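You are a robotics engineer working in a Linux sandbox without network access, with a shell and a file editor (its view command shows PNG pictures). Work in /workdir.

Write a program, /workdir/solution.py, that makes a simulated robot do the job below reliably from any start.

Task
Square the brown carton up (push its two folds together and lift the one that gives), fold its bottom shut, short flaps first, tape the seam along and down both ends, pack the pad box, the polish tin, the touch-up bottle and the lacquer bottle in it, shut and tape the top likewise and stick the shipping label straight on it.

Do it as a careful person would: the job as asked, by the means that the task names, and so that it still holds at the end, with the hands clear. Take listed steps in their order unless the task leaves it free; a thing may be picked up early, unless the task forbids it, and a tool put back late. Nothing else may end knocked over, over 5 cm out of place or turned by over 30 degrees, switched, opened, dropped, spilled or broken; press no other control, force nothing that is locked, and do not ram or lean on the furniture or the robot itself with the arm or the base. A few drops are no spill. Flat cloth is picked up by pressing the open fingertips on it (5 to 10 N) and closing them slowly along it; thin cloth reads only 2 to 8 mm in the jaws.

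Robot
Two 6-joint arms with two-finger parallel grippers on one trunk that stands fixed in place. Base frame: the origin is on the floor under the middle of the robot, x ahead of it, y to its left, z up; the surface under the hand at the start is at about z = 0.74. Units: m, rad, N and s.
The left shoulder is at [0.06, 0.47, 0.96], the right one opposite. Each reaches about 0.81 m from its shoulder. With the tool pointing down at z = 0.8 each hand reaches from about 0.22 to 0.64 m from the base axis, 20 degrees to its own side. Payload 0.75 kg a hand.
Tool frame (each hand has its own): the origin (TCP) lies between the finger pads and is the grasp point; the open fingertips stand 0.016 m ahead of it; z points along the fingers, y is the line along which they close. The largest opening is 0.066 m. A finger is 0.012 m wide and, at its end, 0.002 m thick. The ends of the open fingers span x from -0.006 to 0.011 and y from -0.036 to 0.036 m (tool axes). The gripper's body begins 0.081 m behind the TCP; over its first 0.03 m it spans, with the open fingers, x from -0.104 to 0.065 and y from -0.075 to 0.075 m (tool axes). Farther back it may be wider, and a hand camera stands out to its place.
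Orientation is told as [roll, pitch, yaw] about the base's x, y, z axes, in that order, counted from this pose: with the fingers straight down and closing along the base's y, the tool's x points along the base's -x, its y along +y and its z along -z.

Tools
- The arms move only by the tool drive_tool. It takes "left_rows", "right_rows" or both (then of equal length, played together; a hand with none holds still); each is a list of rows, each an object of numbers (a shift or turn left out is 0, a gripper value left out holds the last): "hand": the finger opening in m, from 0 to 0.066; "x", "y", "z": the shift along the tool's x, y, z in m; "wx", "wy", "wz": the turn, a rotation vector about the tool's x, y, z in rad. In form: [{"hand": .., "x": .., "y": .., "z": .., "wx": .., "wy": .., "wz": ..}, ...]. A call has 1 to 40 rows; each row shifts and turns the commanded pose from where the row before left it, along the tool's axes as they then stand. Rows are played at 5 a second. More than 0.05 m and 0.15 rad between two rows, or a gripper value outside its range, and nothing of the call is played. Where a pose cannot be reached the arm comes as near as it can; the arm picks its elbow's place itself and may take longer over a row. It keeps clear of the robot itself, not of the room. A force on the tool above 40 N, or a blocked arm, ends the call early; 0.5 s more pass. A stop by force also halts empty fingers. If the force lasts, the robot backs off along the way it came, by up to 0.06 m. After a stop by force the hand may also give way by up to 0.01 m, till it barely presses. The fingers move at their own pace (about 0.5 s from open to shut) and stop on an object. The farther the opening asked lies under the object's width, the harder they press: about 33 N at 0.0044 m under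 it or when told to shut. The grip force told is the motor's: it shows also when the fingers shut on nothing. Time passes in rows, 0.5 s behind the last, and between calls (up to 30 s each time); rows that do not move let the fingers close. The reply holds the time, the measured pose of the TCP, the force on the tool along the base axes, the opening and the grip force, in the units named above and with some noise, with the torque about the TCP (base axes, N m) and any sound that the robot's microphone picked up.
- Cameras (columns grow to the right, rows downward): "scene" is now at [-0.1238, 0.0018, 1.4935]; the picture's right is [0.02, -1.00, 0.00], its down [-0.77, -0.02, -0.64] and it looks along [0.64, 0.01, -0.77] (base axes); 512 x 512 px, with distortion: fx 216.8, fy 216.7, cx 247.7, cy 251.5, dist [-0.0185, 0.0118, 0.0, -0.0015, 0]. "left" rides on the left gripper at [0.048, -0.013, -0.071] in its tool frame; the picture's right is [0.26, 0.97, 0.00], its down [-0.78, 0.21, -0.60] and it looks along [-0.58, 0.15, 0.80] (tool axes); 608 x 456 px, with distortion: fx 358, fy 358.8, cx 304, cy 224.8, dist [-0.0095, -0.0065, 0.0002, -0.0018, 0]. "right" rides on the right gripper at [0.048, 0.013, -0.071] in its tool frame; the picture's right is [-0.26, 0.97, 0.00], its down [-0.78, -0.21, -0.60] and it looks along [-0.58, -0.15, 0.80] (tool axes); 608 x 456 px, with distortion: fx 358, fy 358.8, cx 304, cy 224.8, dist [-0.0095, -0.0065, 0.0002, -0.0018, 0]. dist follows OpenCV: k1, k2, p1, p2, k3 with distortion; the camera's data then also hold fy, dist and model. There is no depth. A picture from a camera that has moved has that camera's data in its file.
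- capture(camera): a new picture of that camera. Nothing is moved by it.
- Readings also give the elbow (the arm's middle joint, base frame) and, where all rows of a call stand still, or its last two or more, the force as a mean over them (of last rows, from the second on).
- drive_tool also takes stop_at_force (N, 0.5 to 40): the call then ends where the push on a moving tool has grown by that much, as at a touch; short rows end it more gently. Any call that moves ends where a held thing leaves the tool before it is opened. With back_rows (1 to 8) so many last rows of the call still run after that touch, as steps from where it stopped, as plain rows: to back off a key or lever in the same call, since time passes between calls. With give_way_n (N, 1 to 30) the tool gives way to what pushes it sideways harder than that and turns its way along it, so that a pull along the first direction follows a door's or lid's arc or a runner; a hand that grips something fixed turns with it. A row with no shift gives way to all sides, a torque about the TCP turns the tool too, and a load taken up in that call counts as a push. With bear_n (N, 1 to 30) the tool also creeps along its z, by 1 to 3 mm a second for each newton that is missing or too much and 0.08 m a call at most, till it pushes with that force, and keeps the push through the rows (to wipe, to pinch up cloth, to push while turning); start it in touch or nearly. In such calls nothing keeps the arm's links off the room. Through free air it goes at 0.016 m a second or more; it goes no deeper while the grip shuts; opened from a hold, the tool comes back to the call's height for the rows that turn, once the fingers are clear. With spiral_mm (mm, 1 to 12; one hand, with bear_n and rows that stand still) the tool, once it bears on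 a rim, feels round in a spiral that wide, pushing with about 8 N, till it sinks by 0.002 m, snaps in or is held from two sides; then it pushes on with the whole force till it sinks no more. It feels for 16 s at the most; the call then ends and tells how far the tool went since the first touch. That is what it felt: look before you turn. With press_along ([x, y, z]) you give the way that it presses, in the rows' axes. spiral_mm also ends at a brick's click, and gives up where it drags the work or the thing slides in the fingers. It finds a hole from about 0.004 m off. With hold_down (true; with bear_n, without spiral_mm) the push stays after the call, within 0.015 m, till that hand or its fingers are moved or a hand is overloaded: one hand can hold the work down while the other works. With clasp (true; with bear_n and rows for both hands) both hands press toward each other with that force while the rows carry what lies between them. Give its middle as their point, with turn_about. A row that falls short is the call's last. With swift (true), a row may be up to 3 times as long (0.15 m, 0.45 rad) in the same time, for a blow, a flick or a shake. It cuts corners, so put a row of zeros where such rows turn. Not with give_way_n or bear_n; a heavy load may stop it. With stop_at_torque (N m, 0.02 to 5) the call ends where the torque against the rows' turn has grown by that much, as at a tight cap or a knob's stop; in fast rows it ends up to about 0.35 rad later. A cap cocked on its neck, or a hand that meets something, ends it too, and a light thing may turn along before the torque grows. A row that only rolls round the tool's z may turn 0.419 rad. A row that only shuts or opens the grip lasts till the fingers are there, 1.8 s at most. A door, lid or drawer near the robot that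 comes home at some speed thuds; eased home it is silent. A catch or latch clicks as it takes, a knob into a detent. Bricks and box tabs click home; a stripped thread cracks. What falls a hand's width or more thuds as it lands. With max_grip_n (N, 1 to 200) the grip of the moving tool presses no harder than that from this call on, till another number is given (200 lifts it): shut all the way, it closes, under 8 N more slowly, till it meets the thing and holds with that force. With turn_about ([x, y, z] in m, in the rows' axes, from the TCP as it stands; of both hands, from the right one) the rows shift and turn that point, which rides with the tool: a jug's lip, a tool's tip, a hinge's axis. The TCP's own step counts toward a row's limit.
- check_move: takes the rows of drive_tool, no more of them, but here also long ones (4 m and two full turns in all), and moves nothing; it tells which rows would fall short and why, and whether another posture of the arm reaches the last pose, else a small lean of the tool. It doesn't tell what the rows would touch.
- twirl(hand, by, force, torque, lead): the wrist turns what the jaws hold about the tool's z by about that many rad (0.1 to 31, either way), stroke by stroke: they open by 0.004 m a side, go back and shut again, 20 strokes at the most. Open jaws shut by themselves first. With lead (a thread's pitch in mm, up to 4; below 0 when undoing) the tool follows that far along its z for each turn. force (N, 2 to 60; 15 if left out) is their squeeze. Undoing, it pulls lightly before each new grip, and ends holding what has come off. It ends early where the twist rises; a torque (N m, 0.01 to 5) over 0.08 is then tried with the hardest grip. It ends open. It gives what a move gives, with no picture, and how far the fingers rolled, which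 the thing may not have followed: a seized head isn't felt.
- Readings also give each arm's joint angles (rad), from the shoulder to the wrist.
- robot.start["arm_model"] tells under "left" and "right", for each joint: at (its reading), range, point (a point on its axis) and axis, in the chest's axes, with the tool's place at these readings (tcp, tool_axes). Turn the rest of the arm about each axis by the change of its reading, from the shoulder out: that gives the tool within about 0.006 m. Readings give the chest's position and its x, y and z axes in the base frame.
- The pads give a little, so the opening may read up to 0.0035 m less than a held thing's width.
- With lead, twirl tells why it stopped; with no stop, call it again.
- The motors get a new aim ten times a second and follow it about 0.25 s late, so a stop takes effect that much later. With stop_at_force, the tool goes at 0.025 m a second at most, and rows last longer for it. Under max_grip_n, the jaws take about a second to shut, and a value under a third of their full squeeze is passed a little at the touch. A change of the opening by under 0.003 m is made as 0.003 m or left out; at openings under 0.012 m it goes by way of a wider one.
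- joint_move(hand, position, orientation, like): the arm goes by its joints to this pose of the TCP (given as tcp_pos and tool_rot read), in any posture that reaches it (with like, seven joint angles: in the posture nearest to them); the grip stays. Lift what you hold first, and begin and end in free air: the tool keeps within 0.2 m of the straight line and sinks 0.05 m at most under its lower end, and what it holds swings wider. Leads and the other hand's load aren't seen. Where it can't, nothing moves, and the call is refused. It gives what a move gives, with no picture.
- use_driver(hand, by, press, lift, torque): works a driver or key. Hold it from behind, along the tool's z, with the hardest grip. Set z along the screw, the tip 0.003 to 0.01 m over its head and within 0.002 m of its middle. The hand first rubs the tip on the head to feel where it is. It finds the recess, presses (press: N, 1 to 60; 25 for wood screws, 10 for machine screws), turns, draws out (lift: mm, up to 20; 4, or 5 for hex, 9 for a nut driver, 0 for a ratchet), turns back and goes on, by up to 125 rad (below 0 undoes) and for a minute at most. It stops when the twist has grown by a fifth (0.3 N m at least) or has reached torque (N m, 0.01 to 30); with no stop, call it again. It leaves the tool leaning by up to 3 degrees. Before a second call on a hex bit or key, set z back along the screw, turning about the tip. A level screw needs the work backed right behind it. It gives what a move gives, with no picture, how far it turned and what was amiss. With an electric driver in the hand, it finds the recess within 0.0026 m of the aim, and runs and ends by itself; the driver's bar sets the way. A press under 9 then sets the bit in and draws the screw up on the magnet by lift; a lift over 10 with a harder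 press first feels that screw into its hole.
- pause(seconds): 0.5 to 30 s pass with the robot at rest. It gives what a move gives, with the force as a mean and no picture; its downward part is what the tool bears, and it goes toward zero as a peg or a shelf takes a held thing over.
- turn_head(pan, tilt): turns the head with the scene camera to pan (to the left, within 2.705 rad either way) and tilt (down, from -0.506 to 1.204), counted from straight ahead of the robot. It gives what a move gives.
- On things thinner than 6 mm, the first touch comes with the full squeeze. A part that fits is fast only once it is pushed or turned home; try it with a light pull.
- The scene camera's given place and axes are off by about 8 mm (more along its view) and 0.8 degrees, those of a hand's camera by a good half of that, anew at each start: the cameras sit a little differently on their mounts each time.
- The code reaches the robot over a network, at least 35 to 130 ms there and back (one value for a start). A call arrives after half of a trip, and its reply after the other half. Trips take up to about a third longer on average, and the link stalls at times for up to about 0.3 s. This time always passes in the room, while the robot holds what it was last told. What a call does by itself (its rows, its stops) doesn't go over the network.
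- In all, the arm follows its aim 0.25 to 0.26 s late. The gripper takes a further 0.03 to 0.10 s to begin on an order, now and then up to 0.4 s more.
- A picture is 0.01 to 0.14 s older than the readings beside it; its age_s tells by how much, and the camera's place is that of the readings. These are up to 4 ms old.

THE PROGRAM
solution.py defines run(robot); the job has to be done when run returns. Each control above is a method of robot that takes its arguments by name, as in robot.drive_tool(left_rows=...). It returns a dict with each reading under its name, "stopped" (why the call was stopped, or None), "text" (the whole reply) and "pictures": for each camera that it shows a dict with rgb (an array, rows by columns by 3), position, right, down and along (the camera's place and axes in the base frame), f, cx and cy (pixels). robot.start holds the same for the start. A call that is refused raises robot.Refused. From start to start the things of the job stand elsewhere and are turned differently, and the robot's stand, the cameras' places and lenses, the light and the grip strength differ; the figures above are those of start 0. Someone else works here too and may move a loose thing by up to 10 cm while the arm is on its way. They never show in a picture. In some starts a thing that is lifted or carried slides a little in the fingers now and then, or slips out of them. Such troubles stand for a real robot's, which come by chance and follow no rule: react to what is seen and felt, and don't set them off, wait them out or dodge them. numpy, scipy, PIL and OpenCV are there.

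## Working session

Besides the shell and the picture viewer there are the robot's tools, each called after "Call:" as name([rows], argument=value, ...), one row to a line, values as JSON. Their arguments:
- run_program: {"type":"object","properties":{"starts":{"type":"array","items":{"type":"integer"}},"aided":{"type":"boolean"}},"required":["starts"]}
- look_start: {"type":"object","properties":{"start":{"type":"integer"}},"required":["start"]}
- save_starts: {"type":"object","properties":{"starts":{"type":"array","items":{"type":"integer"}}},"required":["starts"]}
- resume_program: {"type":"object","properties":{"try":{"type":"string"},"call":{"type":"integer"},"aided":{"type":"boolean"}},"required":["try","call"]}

Start 0 reads:
time: 0.0
left_tcp_pos: [0.262, 0.123, 1.0777]
left_tool_rot: [0.014, 0.007, -0.002]
left_ft_force: [0.8, -0.6, 0.8]
left_ft_torque: [0.0, 0.0, 0.0]
left_opening: 0.0661
left_grip_force: 0.1
left_joint angles: [1.044, 0.159, 0.0, 1.311, 0.0, 1.688, 1.04]
left_elbow: [0.1131, 0.378, 1.247]
right_tcp_pos: [0.3348, -0.1092, 0.9966]
right_tool_rot: [-0.014, 0.01, 0.003]
right_ft_force: [-1.0, -0.1, -0.5]
right_ft_torque: [0.07, -0.03, -0.01]
right_opening: 0.0661
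right_grip_force: 0.2
right_joint angles: [0.92, 0.347, 0.0, 1.307, 0.0, 1.504, 0.915]
right_elbow: [0.1561, -0.3442, 1.2219]
chest position: [-0.0001, -0.0001, 0.9601]
chest axes: [[1.0, 0.0, 0.0], [0.0, 1.0, 0.0], [0.0, 0.0, 1.0]]
head pan, tilt: [0.021, 0.88]
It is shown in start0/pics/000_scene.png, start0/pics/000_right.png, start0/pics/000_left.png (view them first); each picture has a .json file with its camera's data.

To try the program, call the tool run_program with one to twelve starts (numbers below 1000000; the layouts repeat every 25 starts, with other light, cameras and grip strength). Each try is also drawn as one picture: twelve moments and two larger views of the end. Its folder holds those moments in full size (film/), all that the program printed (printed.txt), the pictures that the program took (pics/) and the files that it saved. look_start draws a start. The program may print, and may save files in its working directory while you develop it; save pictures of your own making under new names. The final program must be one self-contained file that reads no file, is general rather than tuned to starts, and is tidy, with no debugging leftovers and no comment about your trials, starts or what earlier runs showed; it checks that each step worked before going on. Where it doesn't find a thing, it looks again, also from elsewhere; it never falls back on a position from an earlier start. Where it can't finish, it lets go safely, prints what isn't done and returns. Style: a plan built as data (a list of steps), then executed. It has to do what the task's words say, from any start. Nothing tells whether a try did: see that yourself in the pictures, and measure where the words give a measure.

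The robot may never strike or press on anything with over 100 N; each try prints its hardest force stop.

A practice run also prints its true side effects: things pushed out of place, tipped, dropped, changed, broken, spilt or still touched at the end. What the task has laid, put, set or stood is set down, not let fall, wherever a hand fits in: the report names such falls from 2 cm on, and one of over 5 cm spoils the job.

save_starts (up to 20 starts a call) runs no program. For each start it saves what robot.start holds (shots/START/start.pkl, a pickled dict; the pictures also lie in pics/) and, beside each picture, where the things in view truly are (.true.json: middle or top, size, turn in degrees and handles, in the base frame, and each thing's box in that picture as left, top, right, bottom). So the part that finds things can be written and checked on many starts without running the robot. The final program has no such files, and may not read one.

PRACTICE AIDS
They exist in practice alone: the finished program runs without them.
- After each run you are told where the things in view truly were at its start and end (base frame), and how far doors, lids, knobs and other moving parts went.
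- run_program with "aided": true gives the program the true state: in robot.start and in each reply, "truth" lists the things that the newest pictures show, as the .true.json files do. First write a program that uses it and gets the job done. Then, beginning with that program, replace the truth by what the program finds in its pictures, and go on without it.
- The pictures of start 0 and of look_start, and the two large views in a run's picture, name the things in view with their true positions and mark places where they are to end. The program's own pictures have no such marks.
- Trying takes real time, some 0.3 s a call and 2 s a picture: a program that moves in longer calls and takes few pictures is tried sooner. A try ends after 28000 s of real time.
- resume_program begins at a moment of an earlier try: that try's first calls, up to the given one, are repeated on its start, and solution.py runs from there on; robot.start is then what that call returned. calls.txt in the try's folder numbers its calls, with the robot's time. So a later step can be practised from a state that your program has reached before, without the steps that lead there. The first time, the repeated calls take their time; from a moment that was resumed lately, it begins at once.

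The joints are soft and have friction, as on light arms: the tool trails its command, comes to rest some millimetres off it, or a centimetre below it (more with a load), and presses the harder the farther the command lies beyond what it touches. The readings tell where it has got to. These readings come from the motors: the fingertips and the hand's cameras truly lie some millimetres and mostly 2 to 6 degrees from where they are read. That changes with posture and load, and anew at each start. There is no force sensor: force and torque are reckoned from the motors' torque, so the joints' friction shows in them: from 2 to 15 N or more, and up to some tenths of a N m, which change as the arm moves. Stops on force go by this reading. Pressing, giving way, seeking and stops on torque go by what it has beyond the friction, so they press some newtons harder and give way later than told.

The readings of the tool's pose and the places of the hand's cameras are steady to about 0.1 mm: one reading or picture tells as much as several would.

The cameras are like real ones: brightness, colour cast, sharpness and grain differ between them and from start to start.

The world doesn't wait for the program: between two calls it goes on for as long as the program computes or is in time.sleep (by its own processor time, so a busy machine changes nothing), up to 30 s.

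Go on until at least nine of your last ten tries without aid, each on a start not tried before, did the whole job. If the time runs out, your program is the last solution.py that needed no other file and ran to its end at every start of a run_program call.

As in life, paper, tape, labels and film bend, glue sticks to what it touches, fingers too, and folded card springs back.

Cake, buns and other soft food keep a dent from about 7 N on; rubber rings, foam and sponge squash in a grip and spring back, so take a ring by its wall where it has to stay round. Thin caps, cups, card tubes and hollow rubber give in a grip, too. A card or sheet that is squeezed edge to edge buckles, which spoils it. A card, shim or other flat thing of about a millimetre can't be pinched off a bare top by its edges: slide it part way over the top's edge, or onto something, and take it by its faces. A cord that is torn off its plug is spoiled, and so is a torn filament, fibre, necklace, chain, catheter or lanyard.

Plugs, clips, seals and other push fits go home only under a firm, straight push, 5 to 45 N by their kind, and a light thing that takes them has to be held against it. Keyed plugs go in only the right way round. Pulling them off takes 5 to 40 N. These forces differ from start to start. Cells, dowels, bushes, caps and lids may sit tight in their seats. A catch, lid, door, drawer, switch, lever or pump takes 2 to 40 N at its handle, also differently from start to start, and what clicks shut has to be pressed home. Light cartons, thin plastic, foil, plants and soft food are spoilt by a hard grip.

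```bash
cd /workdir; ls -laR . | head -50; cat start0/pics/*.json; nproc; free -g; python3 -V
```

```text
.:
total 16
drwxr-xr-x  4 agent agent 4096 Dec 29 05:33 .
drwxr-xr-x 22 root  root  4096 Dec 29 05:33 ..
drwxr-xr-x  2 agent agent 4096 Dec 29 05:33 pics
drwxr-xr-x  3 agent agent 4096 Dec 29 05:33 start0

./pics:
total 8
drwxr-xr-x 2 agent agent 4096 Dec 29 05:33 .
drwxr-xr-x 4 agent agent 4096 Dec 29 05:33 ..

./start0:
total 12
drwxr-xr-x 3 agent agent 4096 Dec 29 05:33 .
drwxr-xr-x 4 agent agent 4096 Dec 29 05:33 ..
drwxr-xr-x 2 agent agent 4096 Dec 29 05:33 pics

./start0/pics:
total 1128
drwxr-xr-x 2 agent agent   4096 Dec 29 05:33 .
drwxr-xr-x 3 agent agent   4096 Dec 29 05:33 ..
-rw-r--r-- 1 agent agent    278 Jan  1  1970 000_left.json
-rw-r--r-- 1 agent agent 370003 Jan  1  1970 000_left.png
-rw-r--r-- 1 agent agent    279 Jan  1  1970 000_right.json
-rw-r--r-- 1 agent agent 413504 Jan  1  1970 000_right.png
-rw-r--r-- 1 agent agent    275 Jan  1  1970 000_scene.json
-rw-r--r-- 1 agent agent 345159 Jan  1  1970 000_scene.png
{"position": [0.2146, 0.1097, 1.1486], "right": [-0.2555, 0.9667, 0.0152], "down": [0.7802, 0.1968, 0.5937], "along": [0.5709, 0.1636, -0.8046], "f": 358.0, "cx": 304.0, "cy": 224.8, "fy": 358.8, "dist": [-0.0095, -0.0065, 0.0002, -0.0018, 0], "model": "radial", "age_s": 0.018}{"position": [0.2874, -0.095, 1.067], "right": [0.2502, 0.9681, -0.0156], "down": [0.7832, -0.1928, 0.5911], "along": [0.5693, -0.1602, -0.8064], "f": 358.0, "cx": 304.0, "cy": 224.8, "fy": 358.8, "dist": [-0.0095, -0.0065, 0.0002, -0.0018, 0], "model": "radial", "age_s": 0.049}{"position": [-0.1238, 0.0018, 1.4935], "right": [0.0214, -0.9998, 0.0], "down": [-0.7706, -0.0165, -0.6371], "along": [0.6369, 0.0136, -0.7708], "f": 216.8, "cx": 247.7, "cy": 251.5, "fy":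 216.7, "dist": [-0.0185, 0.0118, 0.0, -0.0015, 0], "model": "radial", "age_s": 0.023}2
               total        used        free      shared  buff/cache   available
Mem:               3           0           3           0           0           3
Swap:              0           0           0
Python 3.13.15
```

View /workdir/start0/pics/000_scene.png

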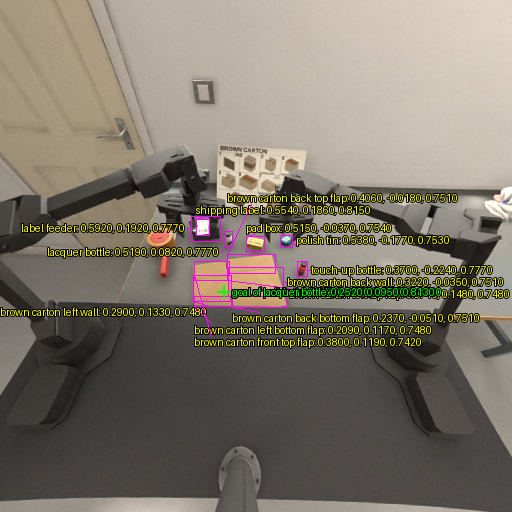

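View /workdir/start0/pics/000_right.png

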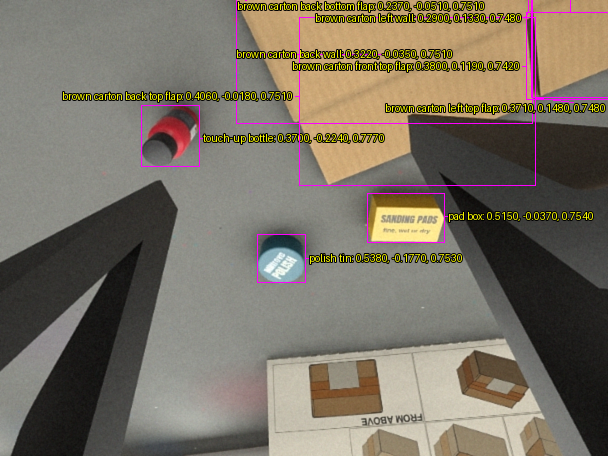

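View /workdir/start0/pics/000_left.png

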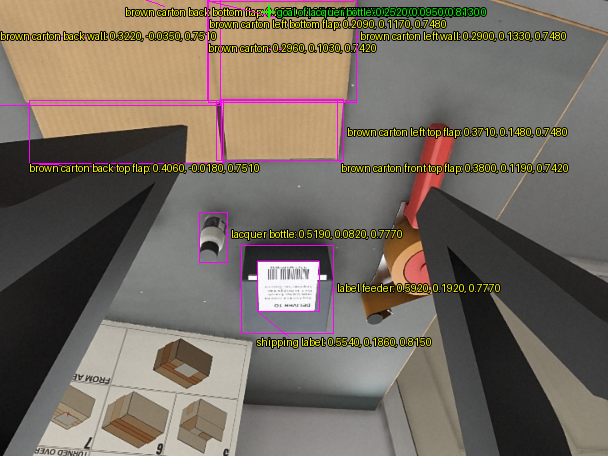

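Call:
save_starts(starts=[0,1,2,3,4,5,6,7,8,9,10,11,12,13,14,15,16,17,18,19])

```text
shots/0: start.pkl, pics/000_scene.true.json, pics/000_right.true.json, pics/000_left.true.json
shots/1: start.pkl, pics/000_scene.true.json, pics/000_right.true.json, pics/000_left.true.json
shots/2: start.pkl, pics/000_scene.true.json, pics/000_right.true.json, pics/000_left.true.json
shots/3: start.pkl, pics/000_scene.true.json, pics/000_right.true.json, pics/000_left.true.json
shots/4: start.pkl, pics/000_scene.true.json, pics/000_right.true.json, pics/000_left.true.json
shots/5: start.pkl, pics/000_scene.true.json, pics/000_right.true.json, pics/000_left.true.json
shots/6: start.pkl, pics/000_scene.true.json, pics/000_right.true.json, pics/000_left.true.json
shots/7: start.pkl, pics/000_scene.true.json, pics/000_right.true.json, pics/000_left.true.json
shots/8: start.pkl, pics/000_scene.true.json, pics/000_right.true.json, pics/000_left.true.json
shots/9: start.pkl, pics/000_scene.true.json, pics/000_right.true.json, pics/000_left.true.json
shots/10: start.pkl, pics/000_scene.true.json, pics/000_right.true.json, pics/000_left.true.json
shots/11: start.pkl, pics/000_scene.true.json, pics/000_right.true.json, pics/000_left.true.json
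shots/12: start.pkl, pics/000_scene.true.json, pics/000_right.true.json, pics/000_left.true.json
shots/13: start.pkl, pics/000_scene.true.json, pics/000_right.true.json, pics/000_left.true.json
shots/14: start.pkl, pics/000_scene.true.json, pics/000_right.true.json, pics/000_left.true.json
shots/15: start.pkl, pics/000_scene.true.json, pics/000_right.true.json, pics/000_left.true.json
shots/16: start.pkl, pics/000_scene.true.json, pics/000_right.true.json, pics/000_left.true.json
shots/17: start.pkl, pics/000_scene.true.json, pics/000_right.true.json, pics/000_left.true.json
shots/18: start.pkl, pics/000_scene.true.json, pics/000_right.true.json, pics/000_left.true.json
shots/19: start.pkl, pics/000_scene.true.json, pics/000_right.true.json, pics/000_left.true.json
```

```bash
cd /workdir; ls -R shots/0; cat shots/0/pics/*scene*.true.json; python3 -c "
import pickle
d=pickle.load(open('shots/0/start.pkl','rb'))
for k,v in d.items():
    if k!='pictures': print(k, v)
"; pip list 2>/dev/null
```

```text
shots/0:
pics
start.pkl

shots/0/pics:
000_left.json
000_left.png
000_left.true.json
000_right.json
000_right.png
000_right.true.json
000_scene.json
000_scene.png
000_scene.true.json
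{"time_s": 0.0, "things": [{"name": "brown carton", "centre": [0.296, 0.103, 0.742], "size": [0.2, 0.101, 0.004], "yaw": -79.0, "tilt": 0, "foot_top_z": [0.74, 0.743]}, {"name": "pad box", "centre": [0.515, -0.037, 0.754], "size": [0.07, 0.042, 0.028], "yaw": 75.0, "tilt": 0, "foot_top_z": [0.74, 0.768], "box": [246, 236, 264, 251]}, {"name": "brown carton inside", "top": [0.252, 0.095, 0.813], "size": [0.188, 0.128], "yaw": -79.0}, {"name": "polish tin", "centre": [0.538, -0.177, 0.753], "size": [0.052, 0.052, 0.026], "yaw": 131.0, "tilt": 0, "foot_top_z": [0.74, 0.766], "box": [280, 235, 292, 247]}, {"name": "touch-up bottle", "centre": [0.37, -0.224, 0.777], "size": [0.03, 0.029, 0.074], "yaw": 67.0, "tilt": 0, "foot_top_z": [0.74, 0.814], "box": [297, 261, 307, 276]}, {"name": "lacquer bottle", "centre": [0.519, 0.082, 0.777], "size": [0.03, 0.029, 0.074], "yaw": 141.0, "tilt": 0, "foot_top_z": [0.74, 0.814], "box": [225, 231, 232, 246]}, {"name": "shipping label", "centre": [0.554, 0.186, 0.815], "size": [0.076, 0.09, 0.0], "yaw": -81.0, "tilt": 0, "foot_top_z": [0.814, 0.816], "box": [196, 219, 209, 235]}, {"name": "brown carton back wall", "centre": [0.322, -0.035, 0.751], "moves": "turns", "axis": [-0.98, -0.19, 0.0], "pivot": [0.34, -0.133, 0.749], "now": 178.0, "shut_open": [90.0, 0.0], "box": [228, 267, 283, 296]}, {"name": "brown carton back bottom flap", "centre": [0.237, -0.051, 0.751], "handles": [[0.216, -0.087, 0.751]], "moves": "turns", "axis": [0.19, -0.98, 0.0], "pivot": [0.272, -0.044, 0.751], "now": 0.0, "shut_open": [90.0, 0.0], "box": [232, 289, 287, 307]}, {"name": "brown carton back top flap", "centre": [0.406, -0.018, 0.751], "handles": [[0.433, -0.013, 0.751]], "moves": "turns", "axis": [-0.19, 0.98, 0.0], "pivot": [0.371, -0.025, 0.751], "now":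 0.0, "shut_open": [90.0, 0.0], "box": [227, 254, 275, 273]}, {"name": "brown carton left wall", "centre": [0.29, 0.133, 0.748], "moves": "turns", "axis": [-0.98, -0.19, 0.0], "pivot": [0.303, 0.064, 0.749], "now": 2.0, "shut_open": [90.0, 0.0], "box": [193, 275, 231, 301]}, {"name": "brown carton left bottom flap", "centre": [0.209, 0.117, 0.748], "handles": [[0.186, 0.09, 0.749]], "moves": "turns", "axis": [0.19, -0.98, 0.03], "pivot": [0.244, 0.124, 0.748], "now": 0.0, "shut_open": [90.0, 0.0], "box": [194, 296, 231, 306]}, {"name": "brown carton front top flap", "centre": [0.38, 0.119, 0.742], "handles": [[0.407, 0.124, 0.742]], "moves": "turns", "axis": [0.19, -0.98, 0.0], "pivot": [0.345, 0.112, 0.742], "now": 0.0, "shut_open": [90.0, 0.0], "box": [194, 261, 229, 275]}, {"name": "brown carton left top flap", "centre": [0.371, 0.148, 0.748], "handles": [[0.398, 0.153, 0.748]], "moves": "turns", "axis": [-0.19, 0.98, -0.03], "pivot": [0.336, 0.141, 0.748], "now": 0.0, "shut_open": [90.0, 0.0], "box": [194, 261, 227, 280]}, {"name": "label feeder", "centre": [0.592, 0.192, 0.777], "size": [0.12, 0.118, 0.075], "yaw": -81.0, "tilt": 0, "foot_top_z": [0.74, 0.815], "box": [191, 216, 220, 241]}]}stopped None
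text time: 0.0
left_tcp_pos: [0.262, 0.123, 1.0777]
left_tool_rot: [0.014, 0.007, -0.002]
left_ft_force: [0.8, -0.6, 0.8]
left_ft_torque: [0.0, 0.0, 0.0]
left_opening: 0.0661
left_grip_force: 0.1
left_joint angles: [1.044, 0.159, 0.0, 1.311, 0.0, 1.688, 1.04]
left_elbow: [0.1131, 0.378, 1.247]
right_tcp_pos: [0.3348, -0.1092, 0.9966]
right_tool_rot: [-0.014, 0.01, 0.003]
right_ft_force: [-1.0, -0.1, -0.5]
right_ft_torque: [0.07, -0.03, -0.01]
right_opening: 0.0661
right_grip_force: 0.2
right_joint angles: [0.92, 0.347, 0.0, 1.307, 0.0, 1.504, 0.915]
right_elbow: [0.1561, -0.3442, 1.2219]
chest position: [-0.0001, -0.0001, 0.9601]
chest axes: [[1.0, 0.0, 0.0], [0.0, 1.0, 0.0], [0.0, 0.0, 1.0]]
head pan, tilt: [0.021, 0.88]
time 0.0
left_tcp_pos [0.262, 0.123, 1.0777]
left_tool_rot [0.014, 0.007, -0.002]
left_ft_force [0.8, -0.6, 0.8]
left_ft_torque [0.0, 0.0, 0.0]
left_opening 0.0661
left_grip_force 0.1
left_joint angles [1.044, 0.159, 0.0, 1.311, 0.0, 1.688, 1.04]
left_elbow [0.1131, 0.378, 1.247]
right_tcp_pos [0.3348, -0.1092, 0.9966]
right_tool_rot [-0.014, 0.01, 0.003]
right_ft_force [-1.0, -0.1, -0.5]
right_ft_torque [0.07, -0.03, -0.01]
right_opening 0.0661
right_grip_force 0.2
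right_joint angles [0.92, 0.347, 0.0, 1.307, 0.0, 1.504, 0.915]
right_elbow [0.1561, -0.3442, 1.2219]
chest position [-0.0001, -0.0001, 0.9601]
chest axes [[1.0, 0.0, 0.0], [0.0, 1.0, 0.0], [0.0, 0.0, 1.0]]
head pan, tilt [0.021, 0.88]
arm_model {'left': {'at': [1.04388, 0.15865, 0.0, 1.31057, 0.0, 1.68791, 1.04074], 'range': [[-3.05433, 3.05433], [-1.81514, 1.22173], [0.0, 0.0], [0.03491, 3.10669], [-3.05433, 3.05433], [-1.8326, 2.19911], [-3.05433, 3.05433]], 'point': [[0.06, 0.47, -0.048], [0.06, 0.47, 0.0], [0.06, 0.47, 0.0], [0.1134, 0.3782, 0.2868], [0.2134, 0.2062, 0.3071], [0.2635, 0.1202, 0.3173], [0.2627, 0.1216, 0.2126]], 'axis': [[0.0, 0.0, -1.0], [0.8644, 0.5028, 0.0], [0.0, 0.0, 0.0], [0.8644, 0.5028, 0.0], [-0.5002, 0.8599, -0.1015], [0.8644, 0.5028, 0.0], [0.0077, -0.0133, 0.9999]], 'slides': [False, False, False, False, False, False, False], 'tcp': [0.262, 0.1229, 0.1176], 'tool_axes': [[-1.0, 0.0024, 0.007], [0.0025, 0.9999, 0.0133], [-0.0069, 0.0133, -0.9999]]}, 'right': {'at': [0.91996, 0.3475, 0.0, 1.30795, 0.00035, 1.5036, 0.91508], 'range': [[-3.05433, 3.05433], [-1.81514, 1.22173], [0.0, 0.0], [0.03491, 3.10669], [-3.05433, 3.05433], [-1.8326, 2.19911], [-3.05433, 3.05433]], 'point': [[0.06, -0.47, -0.0481], [0.06, -0.47, 0.0], [0.06, -0.47, 0.0], [0.1558, -0.3442, 0.2618], [0.2766, -0.1856, 0.2449], [0.3369, -0.1064, 0.2364], [0.3358, -0.1078, 0.1317]], 'axis': [[0.0, 0.0, 1.0], [-0.7956, 0.6059, 0.0], [0.0, 0.0, 0.0], [-0.7956, 0.6059, 0.0], [0.6037, 0.7927, -0.0846], [-0.7956, 0.6059, 0.0003], [-0.0109, -0.0138, -0.9998]], 'slides': [False, False, False, False, False, False, False], 'tcp': [0.3348, -0.1091, 0.0367], 'tool_axes': [[-0.9999, -0.0039, 0.0102], [-0.004, 0.9999, -0.0138], [-0.0101, -0.0138, -0.9999]]}}
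```

```bash
cd /workdir; python3 -c "
import cv2,numpy as np,scipy; print(cv2.__version__,np.__version__,scipy.__version__)
import json
for s in range(20):
    t=json.load(open(f'shots/{s}/pics/000_scene.true.json'))['things']
    d={x['name']:x for x in t}
    o=[]
    for n in ['brown carton','pad box','polish tin','touch-up bottle','lacquer bottle','shipping label','label feeder','tape gun']:
        if n in d: o.append('%s %s y%d'%(n[:5],d[n]['centre'],d[n]['yaw']))
    print(s,d['brown carton']['size'],d['brown carton inside']['size'],' | '.join(o))
    print('     extra:',[n for n in d if not n.startswith('brown') and n not in ['pad box','polish tin','touch-up bottle','lacquer bottle','shipping label','label feeder']])
"
python3 - <<'E'
import cv2,numpy as np
ims=[cv2.resize(cv2.imread(f'/workdir/shots/{s}/pics/000_scene.png')[130:340,120:380],None,fx=1.5,fy=1.5,interpolation=cv2.INTER_CUBIC) for s in range(12)]
cv2.imwrite('/tmp/m.png',np.vstack([np.hstack(ims[i*4:i*4+4]) for i in range(3)]))
E
which gcc g++ cc clang; python3 -c "import mujoco" ; python3 -c "import torch"; python3 -c "import matplotlib"; python3 -c "import numba"; python3 -c "import sklearn"
```

```text
4.12.0 2.3.5 1.16.1
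0 [0.2, 0.101, 0.004] [0.188, 0.128] brown [0.296, 0.103, 0.742] y-79 | pad b [0.515, -0.037, 0.754] y75 | polis [0.538, -0.177, 0.753] y131 | touch [0.37, -0.224, 0.777] y67 | lacqu [0.519, 0.082, 0.777] y141 | shipp [0.554, 0.186, 0.815] y-81 | label [0.592, 0.192, 0.777] y-81
     extra: []
1 [0.2, 0.101, 0.004] [0.188, 0.128] brown [0.363, 0.145, 0.742] y-90 | pad b [0.604, 0.056, 0.754] y46 | polis [0.437, -0.235, 0.753] y12 | touch [0.598, -0.302, 0.777] y-30 | lacqu [0.612, -0.198, 0.777] y-174 | shipp [0.576, 0.24, 0.815] y-90
     extra: ['red tape gun']
2 [0.2, 0.101, 0.004] [0.188, 0.128] brown [0.359, 0.084, 0.742] y-109 | pad b [0.601, -0.129, 0.754] y-170 | polis [0.481, -0.236, 0.753] y7 | touch [0.594, -0.033, 0.777] y13 | lacqu [0.526, -0.047, 0.777] y-132 | shipp [0.578, 0.234, 0.815] y-75
     extra: ['red tape gun']
3 [0.2, 0.101, 0.004] [0.188, 0.128] brown [0.418, 0.171, 0.742] y-76 | pad b [0.621, 0.196, 0.754] y-136 | polis [0.641, -0.115, 0.753] y-149 | touch [0.629, 0.121, 0.777] y172 | lacqu [0.724, 0.237, 0.777] y172 | shipp [0.603, 0.339, 0.815] y-78
     extra: ['red tape gun']
4 [0.2, 0.101, 0.004] [0.188, 0.128] brown [0.421, 0.178, 0.742] y-88 | pad b [0.663, 0.112, 0.754] y16 | polis [0.466, -0.13, 0.753] y111 | touch [0.584, -0.066, 0.777] y57 | lacqu [0.611, -0.224, 0.777] y-180 | shipp [0.643, 0.222, 0.815] y-72
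     extra: []
5 [0.2, 0.101, 0.004] [0.188, 0.128] brown [0.362, 0.088, 0.742] y-111 | pad b [0.567, 0.01, 0.754] y-117 | polis [0.484, -0.112, 0.753] y-166 | touch [0.558, 0.118, 0.777] y62 | lacqu [0.498, -0.198, 0.777] y-92 | shipp [0.544, 0.239, 0.815] y-92
     extra: ['red tape gun']
6 [0.2, 0.101, 0.004] [0.188, 0.128] brown [0.295, 0.073, 0.742] y-77 | pad b [0.577, -0.075, 0.754] y-78 | polis [0.518, -0.169, 0.753] y170 | touch [0.585, -0.263, 0.777] y-125 | lacqu [0.496, -0.049, 0.777] y-3 | shipp [0.537, 0.104, 0.815] y-78 | label [0.574, 0.111, 0.777] y-78
     extra: []Traceback (most recent call last):
  File "<string>", line 10, in <module>
    print(s,d['brown carton']['size'],d['brown carton inside']['size'],' | '.join(o))
            ~^^^^^^^^^^^^^^^^
KeyError: 'brown carton'
which: no gcc in (/usr/local/sbin:/usr/local/bin:/usr/sbin:/usr/bin:/sbin:/bin)
which: no g++ in (/usr/local/sbin:/usr/local/bin:/usr/sbin:/usr/bin:/sbin:/bin)
which: no cc in (/usr/local/sbin:/usr/local/bin:/usr/sbin:/usr/bin:/sbin:/bin)
which: no clang in (/usr/local/sbin:/usr/local/bin:/usr/sbin:/usr/bin:/sbin:/bin)
Traceback (most recent call last):
  File "<string>", line 1, in <module>
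    import torch
ModuleNotFoundError: No module named 'torch'
Traceback (most recent call last):
  File "<string>", line 1, in <module>
    import matplotlib
ModuleNotFoundError: No module named 'matplotlib'
Traceback (most recent call last):
  File "<string>", line 1, in <module>
    import numba
ModuleNotFoundError: No module named 'numba'
Traceback (most recent call last):
  File "<string>", line 1, in <module>
    import sklearn
ModuleNotFoundError: No module named 'sklearn'
```

View /tmp/m.png

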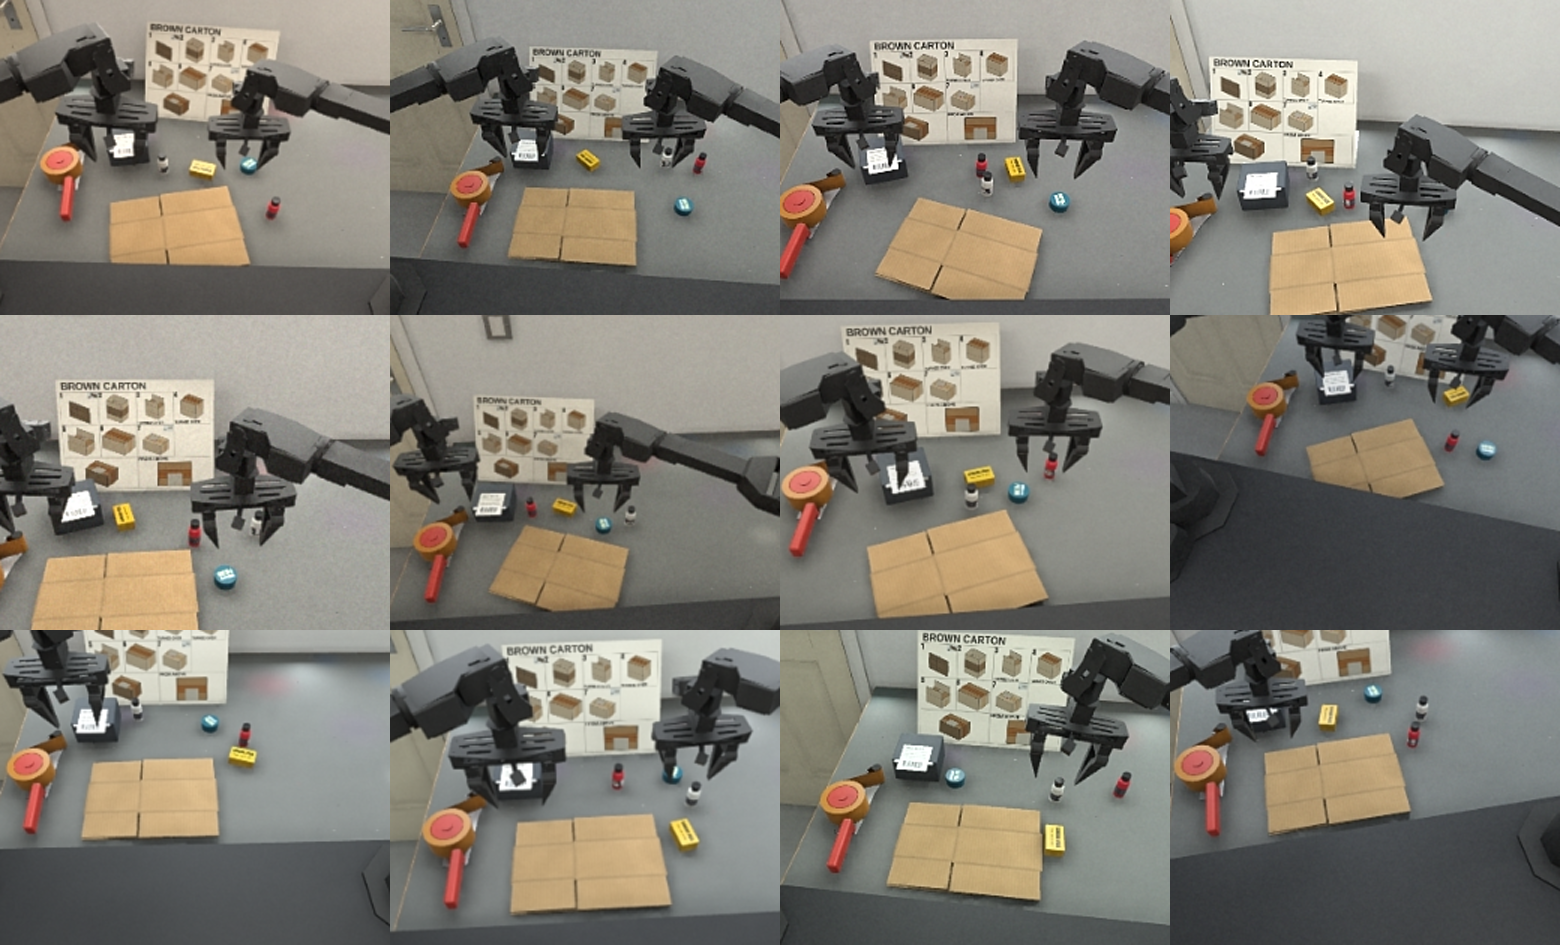

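```bash
cd /workdir; python3 -c "import mujoco; print(mujoco.__version__)"; python3 -m pip list 2>/dev/null | head -40; python3 - <<'E'
import json,glob
for s in range(20):
    d={}
    for f in glob.glob(f'shots/{s}/pics/*.true.json'):
        for x in json.load(open(f))['things']: d[x['name']]=x
    o=[]
    for n in ['brown carton','pad box','polish tin','touch-up bottle','lacquer bottle','shipping label','red tape gun']:
        if n in d: o.append('%s %s y%d'%(n[:3],d[n]['centre'][:2],d[n]['yaw']))
    print(s,' | '.join(o),[n for n in d if not n.startswith('brown') and n not in ['pad box','polish tin','touch-up bottle','lacquer bottle','shipping label','label feeder','red tape gun']])
    if s==1: print(d['red tape gun'], d['shipping label'])
E
```

```text
3.10.0
0 bro [0.296, 0.103] y-79 | pad [0.515, -0.037] y75 | pol [0.538, -0.177] y131 | tou [0.37, -0.224] y67 | lac [0.519, 0.082] y141 | shi [0.554, 0.186] y-81 []
1 bro [0.363, 0.145] y-90 | pad [0.604, 0.056] y46 | pol [0.437, -0.235] y12 | tou [0.598, -0.302] y-30 | lac [0.612, -0.198] y-174 | shi [0.576, 0.24] y-90 | red [0.406, 0.384] y2 []
{'name': 'red tape gun', 'centre': [0.406, 0.384, 0.769], 'size': [0.307, 0.125, 0.058], 'yaw': 2.0, 'tilt': 0, 'foot_top_z': [0.74, 0.798], 'handles': [[0.314, 0.364, 0.769]], 'box': [380, 4, 547, 273]} {'name': 'shipping label', 'centre': [0.576, 0.24, 0.815], 'size': [0.076, 0.09, 0.0], 'yaw': -90.0, 'tilt': 0, 'foot_top_z': [0.814, 0.816], 'box': [284, 250, 358, 309]}
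2 bro [0.359, 0.084] y-109 | pad [0.601, -0.129] y-170 | pol [0.481, -0.236] y7 | tou [0.594, -0.033] y13 | lac [0.526, -0.047] y-132 | shi [0.578, 0.234] y-75 | red [0.415, 0.418] y-5 []
3 bro [0.418, 0.171] y-76 | pad [0.621, 0.196] y-136 | pol [0.641, -0.115] y-149 | tou [0.629, 0.121] y172 | lac [0.724, 0.237] y172 | shi [0.603, 0.339] y-78 | red [0.432, 0.528] y-3 []
4 bro [0.421, 0.178] y-88 | pad [0.663, 0.112] y16 | pol [0.466, -0.13] y111 | tou [0.584, -0.066] y57 | lac [0.611, -0.224] y-180 | shi [0.643, 0.222] y-72 []
5 bro [0.362, 0.088] y-111 | pad [0.567, 0.01] y-117 | pol [0.484, -0.112] y-166 | tou [0.558, 0.118] y62 | lac [0.498, -0.198] y-92 | shi [0.544, 0.239] y-92 | red [0.407, 0.384] y2 []
6 bro [0.295, 0.073] y-77 | pad [0.577, -0.075] y-78 | pol [0.518, -0.169] y170 | tou [0.585, -0.263] y-125 | lac [0.496, -0.049] y-3 | shi [0.537, 0.104] y-78 []
7 pad [0.614, -0.124] y127 | pol [0.425, -0.23] y91 | tou [0.42, -0.125] y38 | lac [0.625, 0.095] y-42 | shi [0.523, 0.243] y-67 | red [0.408, 0.432] y6 ['carton leaflet']
8 bro [0.363, 0.145] y-90 | pad [0.485, -0.175] y-108 | pol [0.621, -0.092] y-137 | tou [0.55, -0.187] y-20 | lac [0.66, 0.127] y110 | shi [0.576, 0.24] y-90 | red [0.407, 0.384] y2 []
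9 bro [0.363, 0.045] y-90 | pad [0.415, -0.254] y-169 | pol [0.618, -0.268] y-21 | tou [0.598, -0.117] y-132 | lac [0.521, -0.298] y28 | shi [0.576, 0.14] y-90 | red [0.407, 0.284] y2 []
10 pad [0.396, -0.124] y180 | pol [0.572, 0.136] y-1 | tou [0.575, -0.301] y51 | lac [0.537, -0.132] y-23 | shi [0.576, 0.24] y-90 []
11 bro [0.363, 0.045] y-90 | pad [0.567, -0.039] y166 | pol [0.637, -0.178] y14 | tou [0.448, -0.248] y166 | lac [0.532, -0.292] y-30 | shi [0.576, 0.14] y-90 | red [0.407, 0.284] y2 []
12 pad [0.559, -0.085] y87 | pol [0.44, -0.283] y48 | tou [0.603, -0.197] y-90 | lac [0.538, -0.289] y-31 | shi [0.618, 0.186] y-90 | red [0.424, 0.304] y4 []
13 pad [0.365, -0.251] y100 | pol [0.429, -0.125] y-12 | tou [0.549, 0.132] y-47 | lac [0.581, -0.073] y48 | shi [0.569, 0.239] y-88 []
14 pad [0.493, -0.342] y94 | pol [0.573, -0.108] y43 | tou [0.609, -0.276] y-2 | lac [0.422, -0.246] y0 | shi [0.576, 0.19] y-90 | red [0.406, 0.334] y2 []
15 bro [0.413, 0.122] y-91 | pad [0.618, -0.121] y-173 | pol [0.655, -0.19] y7 | tou [0.573, 0.024] y-15 | lac [0.484, -0.183] y155 | shi [0.626, 0.24] y-90 | red [0.457, 0.384] y2 []
16 pad [0.533, -0.127] y-103 | pol [0.664, 0.154] y105 | tou [0.617, -0.08] y116 | lac [0.557, 0.029] y126 | shi [0.576, 0.29] y-90 | red [0.406, 0.434] y2 []
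17 bro [0.363, 0.145] y-90 | pad [0.615, 0.037] y-83 | pol [0.463, -0.139] y115 | tou [0.607, -0.197] y51 | lac [0.525, 0.122] y-103 | shi [0.576, 0.24] y-90 | red [0.406, 0.384] y2 []
18 pad [0.356, -0.309] y-85 | pol [0.537, -0.149] y80 | tou [0.459, -0.228] y57 | lac [0.53, -0.315] y167 | shi [0.514, 0.107] y-50 | red [0.456, 0.33] y7 []
19 bro [0.412, 0.171] y-104 | pad [0.531, -0.108] y66 | pol [0.602, -0.242] y9 | tou [0.604, 0.163] y23 | lac [0.601, -0.126] y-151 | shi [0.644, 0.273] y-83 | red [0.441, 0.413] y6 []
```

Call:
save_starts(starts=[20,21,22,23,24])

```text
shots/20: start.pkl, pics/000_scene.true.json, pics/000_right.true.json, pics/000_left.true.json
shots/21: start.pkl, pics/000_scene.true.json, pics/000_right.true.json, pics/000_left.true.json
shots/22: start.pkl, pics/000_scene.true.json, pics/000_right.true.json, pics/000_left.true.json
shots/23: start.pkl, pics/000_scene.true.json, pics/000_right.true.json, pics/000_left.true.json
shots/24: start.pkl, pics/000_scene.true.json, pics/000_right.true.json, pics/000_left.true.json
```

```bash
cd /workdir; mkdir -p dev; cat > dev/base0.py <<'E'
import numpy as np, cv2, pickle, math, time
from scipy.spatial.transform import Rotation as Rot
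R0=np.diag([-1.,1.,-1.])
def rpy2R(r): return Rot.from_euler('xyz',r).as_matrix()@R0
def R2rpy(R): return Rot.from_matrix(R@R0).as_euler('xyz')
def D(r=0,p=0,y=0): return rpy2R(np.radians([r,p,y]))
def pose(rep,h): return np.array(rep[h+'_tcp_pos']),rpy2R(rep[h+'_tool_rot'])
def rows_to(p,R,p1,R1,step=0.04,ang=0.13,hand=None):
    rv=Rot.from_matrix(R.T@R1).as_rotvec()
    n=max(1,int(np.ceil(max(np.linalg.norm(p1-p)/step,np.linalg.norm(rv)/ang))))
    rows=[];Rc=R.copy()
    for i in range(n):
        d=Rc.T@((p1-p)/n); w=rv/n
        r=dict(x=d[0],y=d[1],z=d[2],wx=w[0],wy=w[1],wz=w[2])
        r={k:float(v) for k,v in r.items()}
        if hand is not None: r['hand']=hand
        rows.append(r); Rc=Rc@Rot.from_rotvec(w).as_matrix()
    return rows
def show(rep,h,tag=''):
    print(tag,'t=%.1f'%rep['time'],h,rep[h+'_tcp_pos'],np.round(np.degrees(rep[h+'_tool_rot']),1),'F',rep[h+'_ft_force'],'o',rep[h+'_opening'],'q',rep[h+'_joint angles'],rep['stopped'],list(rep.get('pictures',{})))
E
cat dev/base0.py > solution.py; cat >> solution.py <<'E'
def run(robot):
    import os
    print(os.getcwd(), os.listdir('.'))
    print([m for m in dir(robot) if not m.startswith('_')])
    rep=robot.start
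    print([t['name'] for t in rep.get('truth',[])] if isinstance(rep.get('truth'),list) else rep.get('truth'))
    def go(h,p1,R1,**k):
        nonlocal rep
        p,R=pose(rep,h)
        rep=robot.drive_tool(**{h+'_rows':rows_to(p,R,np.array(p1),R1,**k)})
        show(rep,h,str(p1))
    go('right',[0.3,-0.35,1.05],D())
    print(rep['text'])
    for i in range(3):
        rep=robot.drive_tool(right_rows=[{}]); show(rep,'right')
    go('left',[0.25,0.35,1.05],D())
    rep=robot.capture(camera='scene')
    go('left',[0.37,0.36,0.90],D())
    rep=robot.capture(camera='left')
    go('left',[0.55,0.24,0.90],D(0,20,0))
    rep=robot.capture(camera='left')
    go('left',[0.58,0.10,0.96],D(0,-45,0))
    rep=robot.capture(camera='left')
    go('left',[0.62,0.14,0.92],D(0,-45,0))
    rep=robot.capture(camera='left')
    print(rep['text'])
    print({k:(v if k!='rgb' else v.shape) for k,v in rep['pictures']['left'].items()})
E
```

```text
(no output)
```

Call:
run_program(starts=[1], aided=true)

```text
start 1: the program crashed; ended at 6 s after 6 calls; force stops 0; side effects: none; picture: runs/003_start1/film.png
truly, at the start (base frame, m): brown carton middle [0.363, 0.145, 0.742], turned -90.0 degrees; pad box middle [0.604, 0.056, 0.754], turned 46.0 degrees; brown carton inside top [0.318, 0.145, 0.813], turned -90.0 degrees; polish tin middle [0.437, -0.235, 0.753], turned 12.0 degrees; touch-up bottle middle [0.598, -0.302, 0.777], turned -30.0 degrees; lacquer bottle middle [0.612, -0.198, 0.777], turned -174.0 degrees; shipping label middle [0.576, 0.24, 0.815], turned -90.0 degrees; brown carton back wall middle [0.363, 0.005, 0.751], turned to 178.0 degrees (shut 90.0, open 0.0); brown carton back bottom flap middle [0.277, 0.005, 0.751], turned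 to 0.0 degrees (shut 90.0, open 0.0); brown carton left bottom flap middle [0.28, 0.175, 0.748], turned to 0.0 degrees (shut 90.0, open 0.0); brown carton back top flap middle [0.449, 0.005, 0.751], turned to 0.0 degrees (shut 90.0, open 0.0); brown carton left wall middle [0.363, 0.175, 0.748], turned to 2.0 degrees (shut 90.0, open 0.0); brown carton front bottom flap middle [0.277, 0.145, 0.742], turned to 0.0 degrees (shut 90.0, open 0.0); brown carton left top flap middle [0.445, 0.175, 0.748], turned to 0.0 degrees (shut 90.0, open 0.0); brown carton front top flap middle [0.449, 0.145, 0.742], turned to 0.0 degrees (shut 90.0, open 0.0); red tape gun middle [0.406, 0.384, 0.769], turned 2.0 degrees
truly, at the end (base frame, m): brown carton middle [0.363, 0.145, 0.742], turned -90.0 degrees; pad box middle [0.604, 0.056, 0.754], turned 46.0 degrees; brown carton inside top [0.318, 0.145, 0.813], turned -90.0 degrees; polish tin middle [0.437, -0.235, 0.753], turned 12.0 degrees; touch-up bottle middle [0.598, -0.302, 0.777], turned -30.0 degrees; lacquer bottle middle [0.612, -0.198, 0.777], turned -174.0 degrees; shipping label middle [0.576, 0.24, 0.815], turned -90.0 degrees; red tape gun middle [0.406, 0.384, 0.769], turned 2.0 degrees; brown carton left bottom flap middle [0.28, 0.175, 0.748], turned to 0.0 degrees (shut 90.0, open 0.0); brown carton left wall middle [0.363, 0.175, 0.748], turned to 2.0 degrees (shut 90.0, open 0.0); brown carton front bottom flap middle [0.277, 0.145, 0.742], turned to 0.0 degrees (shut 90.0, open 0.0); brown carton left top flap middle [0.445, 0.175, 0.748], turned to 0.0 degrees (shut 90.0, open 0.0); brown carton front top flap middle [0.449, 0.145, 0.742], turned to 0.0 degrees (shut 90.0, open 0.0)
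truly, parts that move: brown carton back wall turns from 90 (shut) to 0 (open) degrees: 178 at the start, 178 to 178 on the way, 178 at the end; brown carton back bottom flap turns from 90 (shut) to 0 (open) degrees: 0 at the start, 0 to 0 on the way, 0 at the end; brown carton left bottom flap turns from 90 (shut) to 0 (open) degrees: 0 at the start, 0 to 0 on the way, 0 at the end; brown carton back top flap turns from 90 (shut) to 0 (open) degrees: 0 at the start, 0 to 0 on the way, 0 at the end; brown carton left wall turns from 90 (shut) to 0 (open) degrees: 2 at the start, 2 to 2 on the way, 2 at the end; brown carton front bottom flap turns from 90 (shut) to 0 (open) degrees: 0 at the start, 0 to 0 on the way, 0 at the end; brown carton left top flap turns from 90 (shut) to 0 (open) degrees: 0 at the start, 0 to 0 on the way, 0 at the end; brown carton front top flap turns from 90 (shut) to 0 (open) degrees: 0 at the start, 0 to 0 on the way, 0 at the end
inside', 'polish tin', 'touch-up bottle', 'lacquer bottle', 'shipping label', 'brown carton back wall', 'brown carton back bottom flap', 'brown carton left bottom flap', 'brown carton back top flap', 'brown carton left wall', 'brown carton front bottom flap', 'brown carton left top flap', 'brown carton front top flap', 'red tape gun']
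[0.3, -0.35, 1.05] t=2.0 right [0.2979, -0.3494, 1.0528] [ 0.4  0.  -0.1] F [7.7, 4.4, 2.6] o 0.066 q [0.464, -0.305, 0.0, 1.915, 0.005, 1.531, 0.466] None []
time: 2.0
left_tcp_pos: [0.31, 0.17, 1.07]
left_tool_rot: [0.01, 0.01, -0.002]
left_ft_force: [1.5, -1.0, 0.5]
left_ft_torque: [0.09, -0.06, -0.01]
left_opening: 0.066
left_grip_force: 0.1
left_joint angles: [0.874, 0.117, 0.0, 1.393, 0.002, 1.648, 0.873]
left_elbow: [0.12, 0.3981, 1.2509]
right_tcp_pos: [0.2979, -0.3494, 1.0528]
right_tool_rot: [0.007, 0.0, -0.002]
right_ft_force: [7.7, 4.4, 2.6]
right_ft_torque: [0.07, -0.32, -0.01]
right_opening: 0.066
right_grip_force: 0.2
right_joint angles: [0.464, -0.305, 0.0, 1.915, 0.005, 1.531, 0.466]
right_elbow: [0.0298, -0.485, 1.264]
right joints allow a turn about the tool's z of: [2.443, -3.491]
chest position: [-0.0, -0.0, 0.9599]
chest axes: [[1.0, 0.0, 0.0], [0.0, 1.0, 0.0], [0.0, 0.0, 1.0]]
head pan, tilt: [0.065, 0.883]
 t=2.8 right [0.2974, -0.3495, 1.0526] [ 0.4  0.1 -0.1] F [8.6, 5.4, 3.3] o 0.066 q [0.464, -0.307, 0.0, 1.916, 0.007, 1.531, 0.464] None []
 t=3.7 right [0.2973, -0.3496, 1.0525] [ 0.4  0.1 -0.1] F [8.2, 4.6, 3.4] o 0.066 q [0.464, -0.307, 0.0, 1.918, 0.007, 1.531, 0.464] None []
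 t=4.5 right [0.2972, -0.3497, 1.0525] [ 0.3  0.1 -0.1] F [6.8, 5.3, 2.4] o 0.066 q [0.464, -0.307, 0.0, 1.918, 0.007, 1.531, 0.464] None []
[0.25, 0.35, 1.05] t=6.1 left [0.2515, 0.3473, 1.0513] [-0.2  0.   0.2] F [6.0, -3.7, 3.6] o 0.066 q [0.565, -0.436, 0.0, 2.026, 0.003, 1.55, 0.567] None []
Traceback (most recent call last):
  File "solution.py", line 38, in run
    go('left',[0.37,0.36,0.90],D())
    ~~^^^^^^^^^^^^^^^^^^^^^^^^^^^^^
  File "solution.py", line 29, in go
    p,R=pose(rep,h)
        ~~~~^^^^^^^
  File "solution.py", line 7, in pose
    def pose(rep,h): return np.array(rep[h+'_tcp_pos']),rpy2R(rep[h+'_tool_rot'])
                                     ~~~^^^^^^^^^^^^^^
KeyError: 'left_tcp_pos'
```

```bash
cd /workdir; ls -R runs/003_start1 | head -40; head -c 900 runs/003_start1/printed.txt; cat runs/003_start1/calls.txt | cut -c1-200; sed -i "s/rep=robot.capture(camera=/cap=robot.capture(camera=/; s/print(rep\['text'\])/pass/; s/rep\['pictures'\]\['left'\].items()})/cap['pictures']['left'].items()}); print(cap['text'], cap.keys())/" solution.py; sed -i "/print(\[t\['name'\]/d" solution.py
```

```text
runs/003_start1:
calls.txt
film
film.png
pics
printed.txt
solution.py

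runs/003_start1/film:
00_0s.png
01_0s.png
02_6s.png
03_6s.png
04_6s.png
05_6s.png
06_6s.png
07_6s.png
08_6s.png
09_6s.png
10_6s.png
11_6s.png

runs/003_start1/pics:
000_left.json
000_left.png
000_right.json
000_right.png
000_scene.json
000_scene.png
007_scene.json
007_scene.png
/workdir/runs/003_start1 ['.link', 'solution.py', 'printed.txt', 'pics']
['Refused', 'start']
['brown carton', 'pad box', 'brown carton inside', 'polish tin', 'touch-up bottle', 'lacquer bottle', 'shipping label', 'brown carton back wall', 'brown carton back bottom flap', 'brown carton left bottom flap', 'brown carton back top flap', 'brown carton left wall', 'brown carton front bottom flap', 'brown carton left top flap', 'brown carton front top flap', 'red tape gun']
[0.3, -0.35, 1.05] t=2.0 right [0.2979, -0.3494, 1.0528] [ 0.4  0.  -0.1] F [7.7, 4.4, 2.6] o 0.066 q [0.464, -0.305, 0.0, 1.915, 0.005, 1.531, 0.466] None []
time: 2.0
left_tcp_pos: [0.31, 0.17, 1.07]
left_tool_rot: [0.01, 0.01, -0.002]
left_ft_force: [1.5, -1.0, 0.5]
left_ft_torque: [0.09, -0.06, -0.01]
left_opening: 0.066
left_grip_force: 0.1
left_joint angles: [0.874, 0.117, 0.0, 1.393, 0.002, 1.648, 0.873]
left_elbow: 1 2.0 s drive_tool
2 2.8 s drive_tool
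3 3.7 s drive_tool
4 4.5 s drive_tool
5 6.1 s drive_tool
6 6.2 s capture
```

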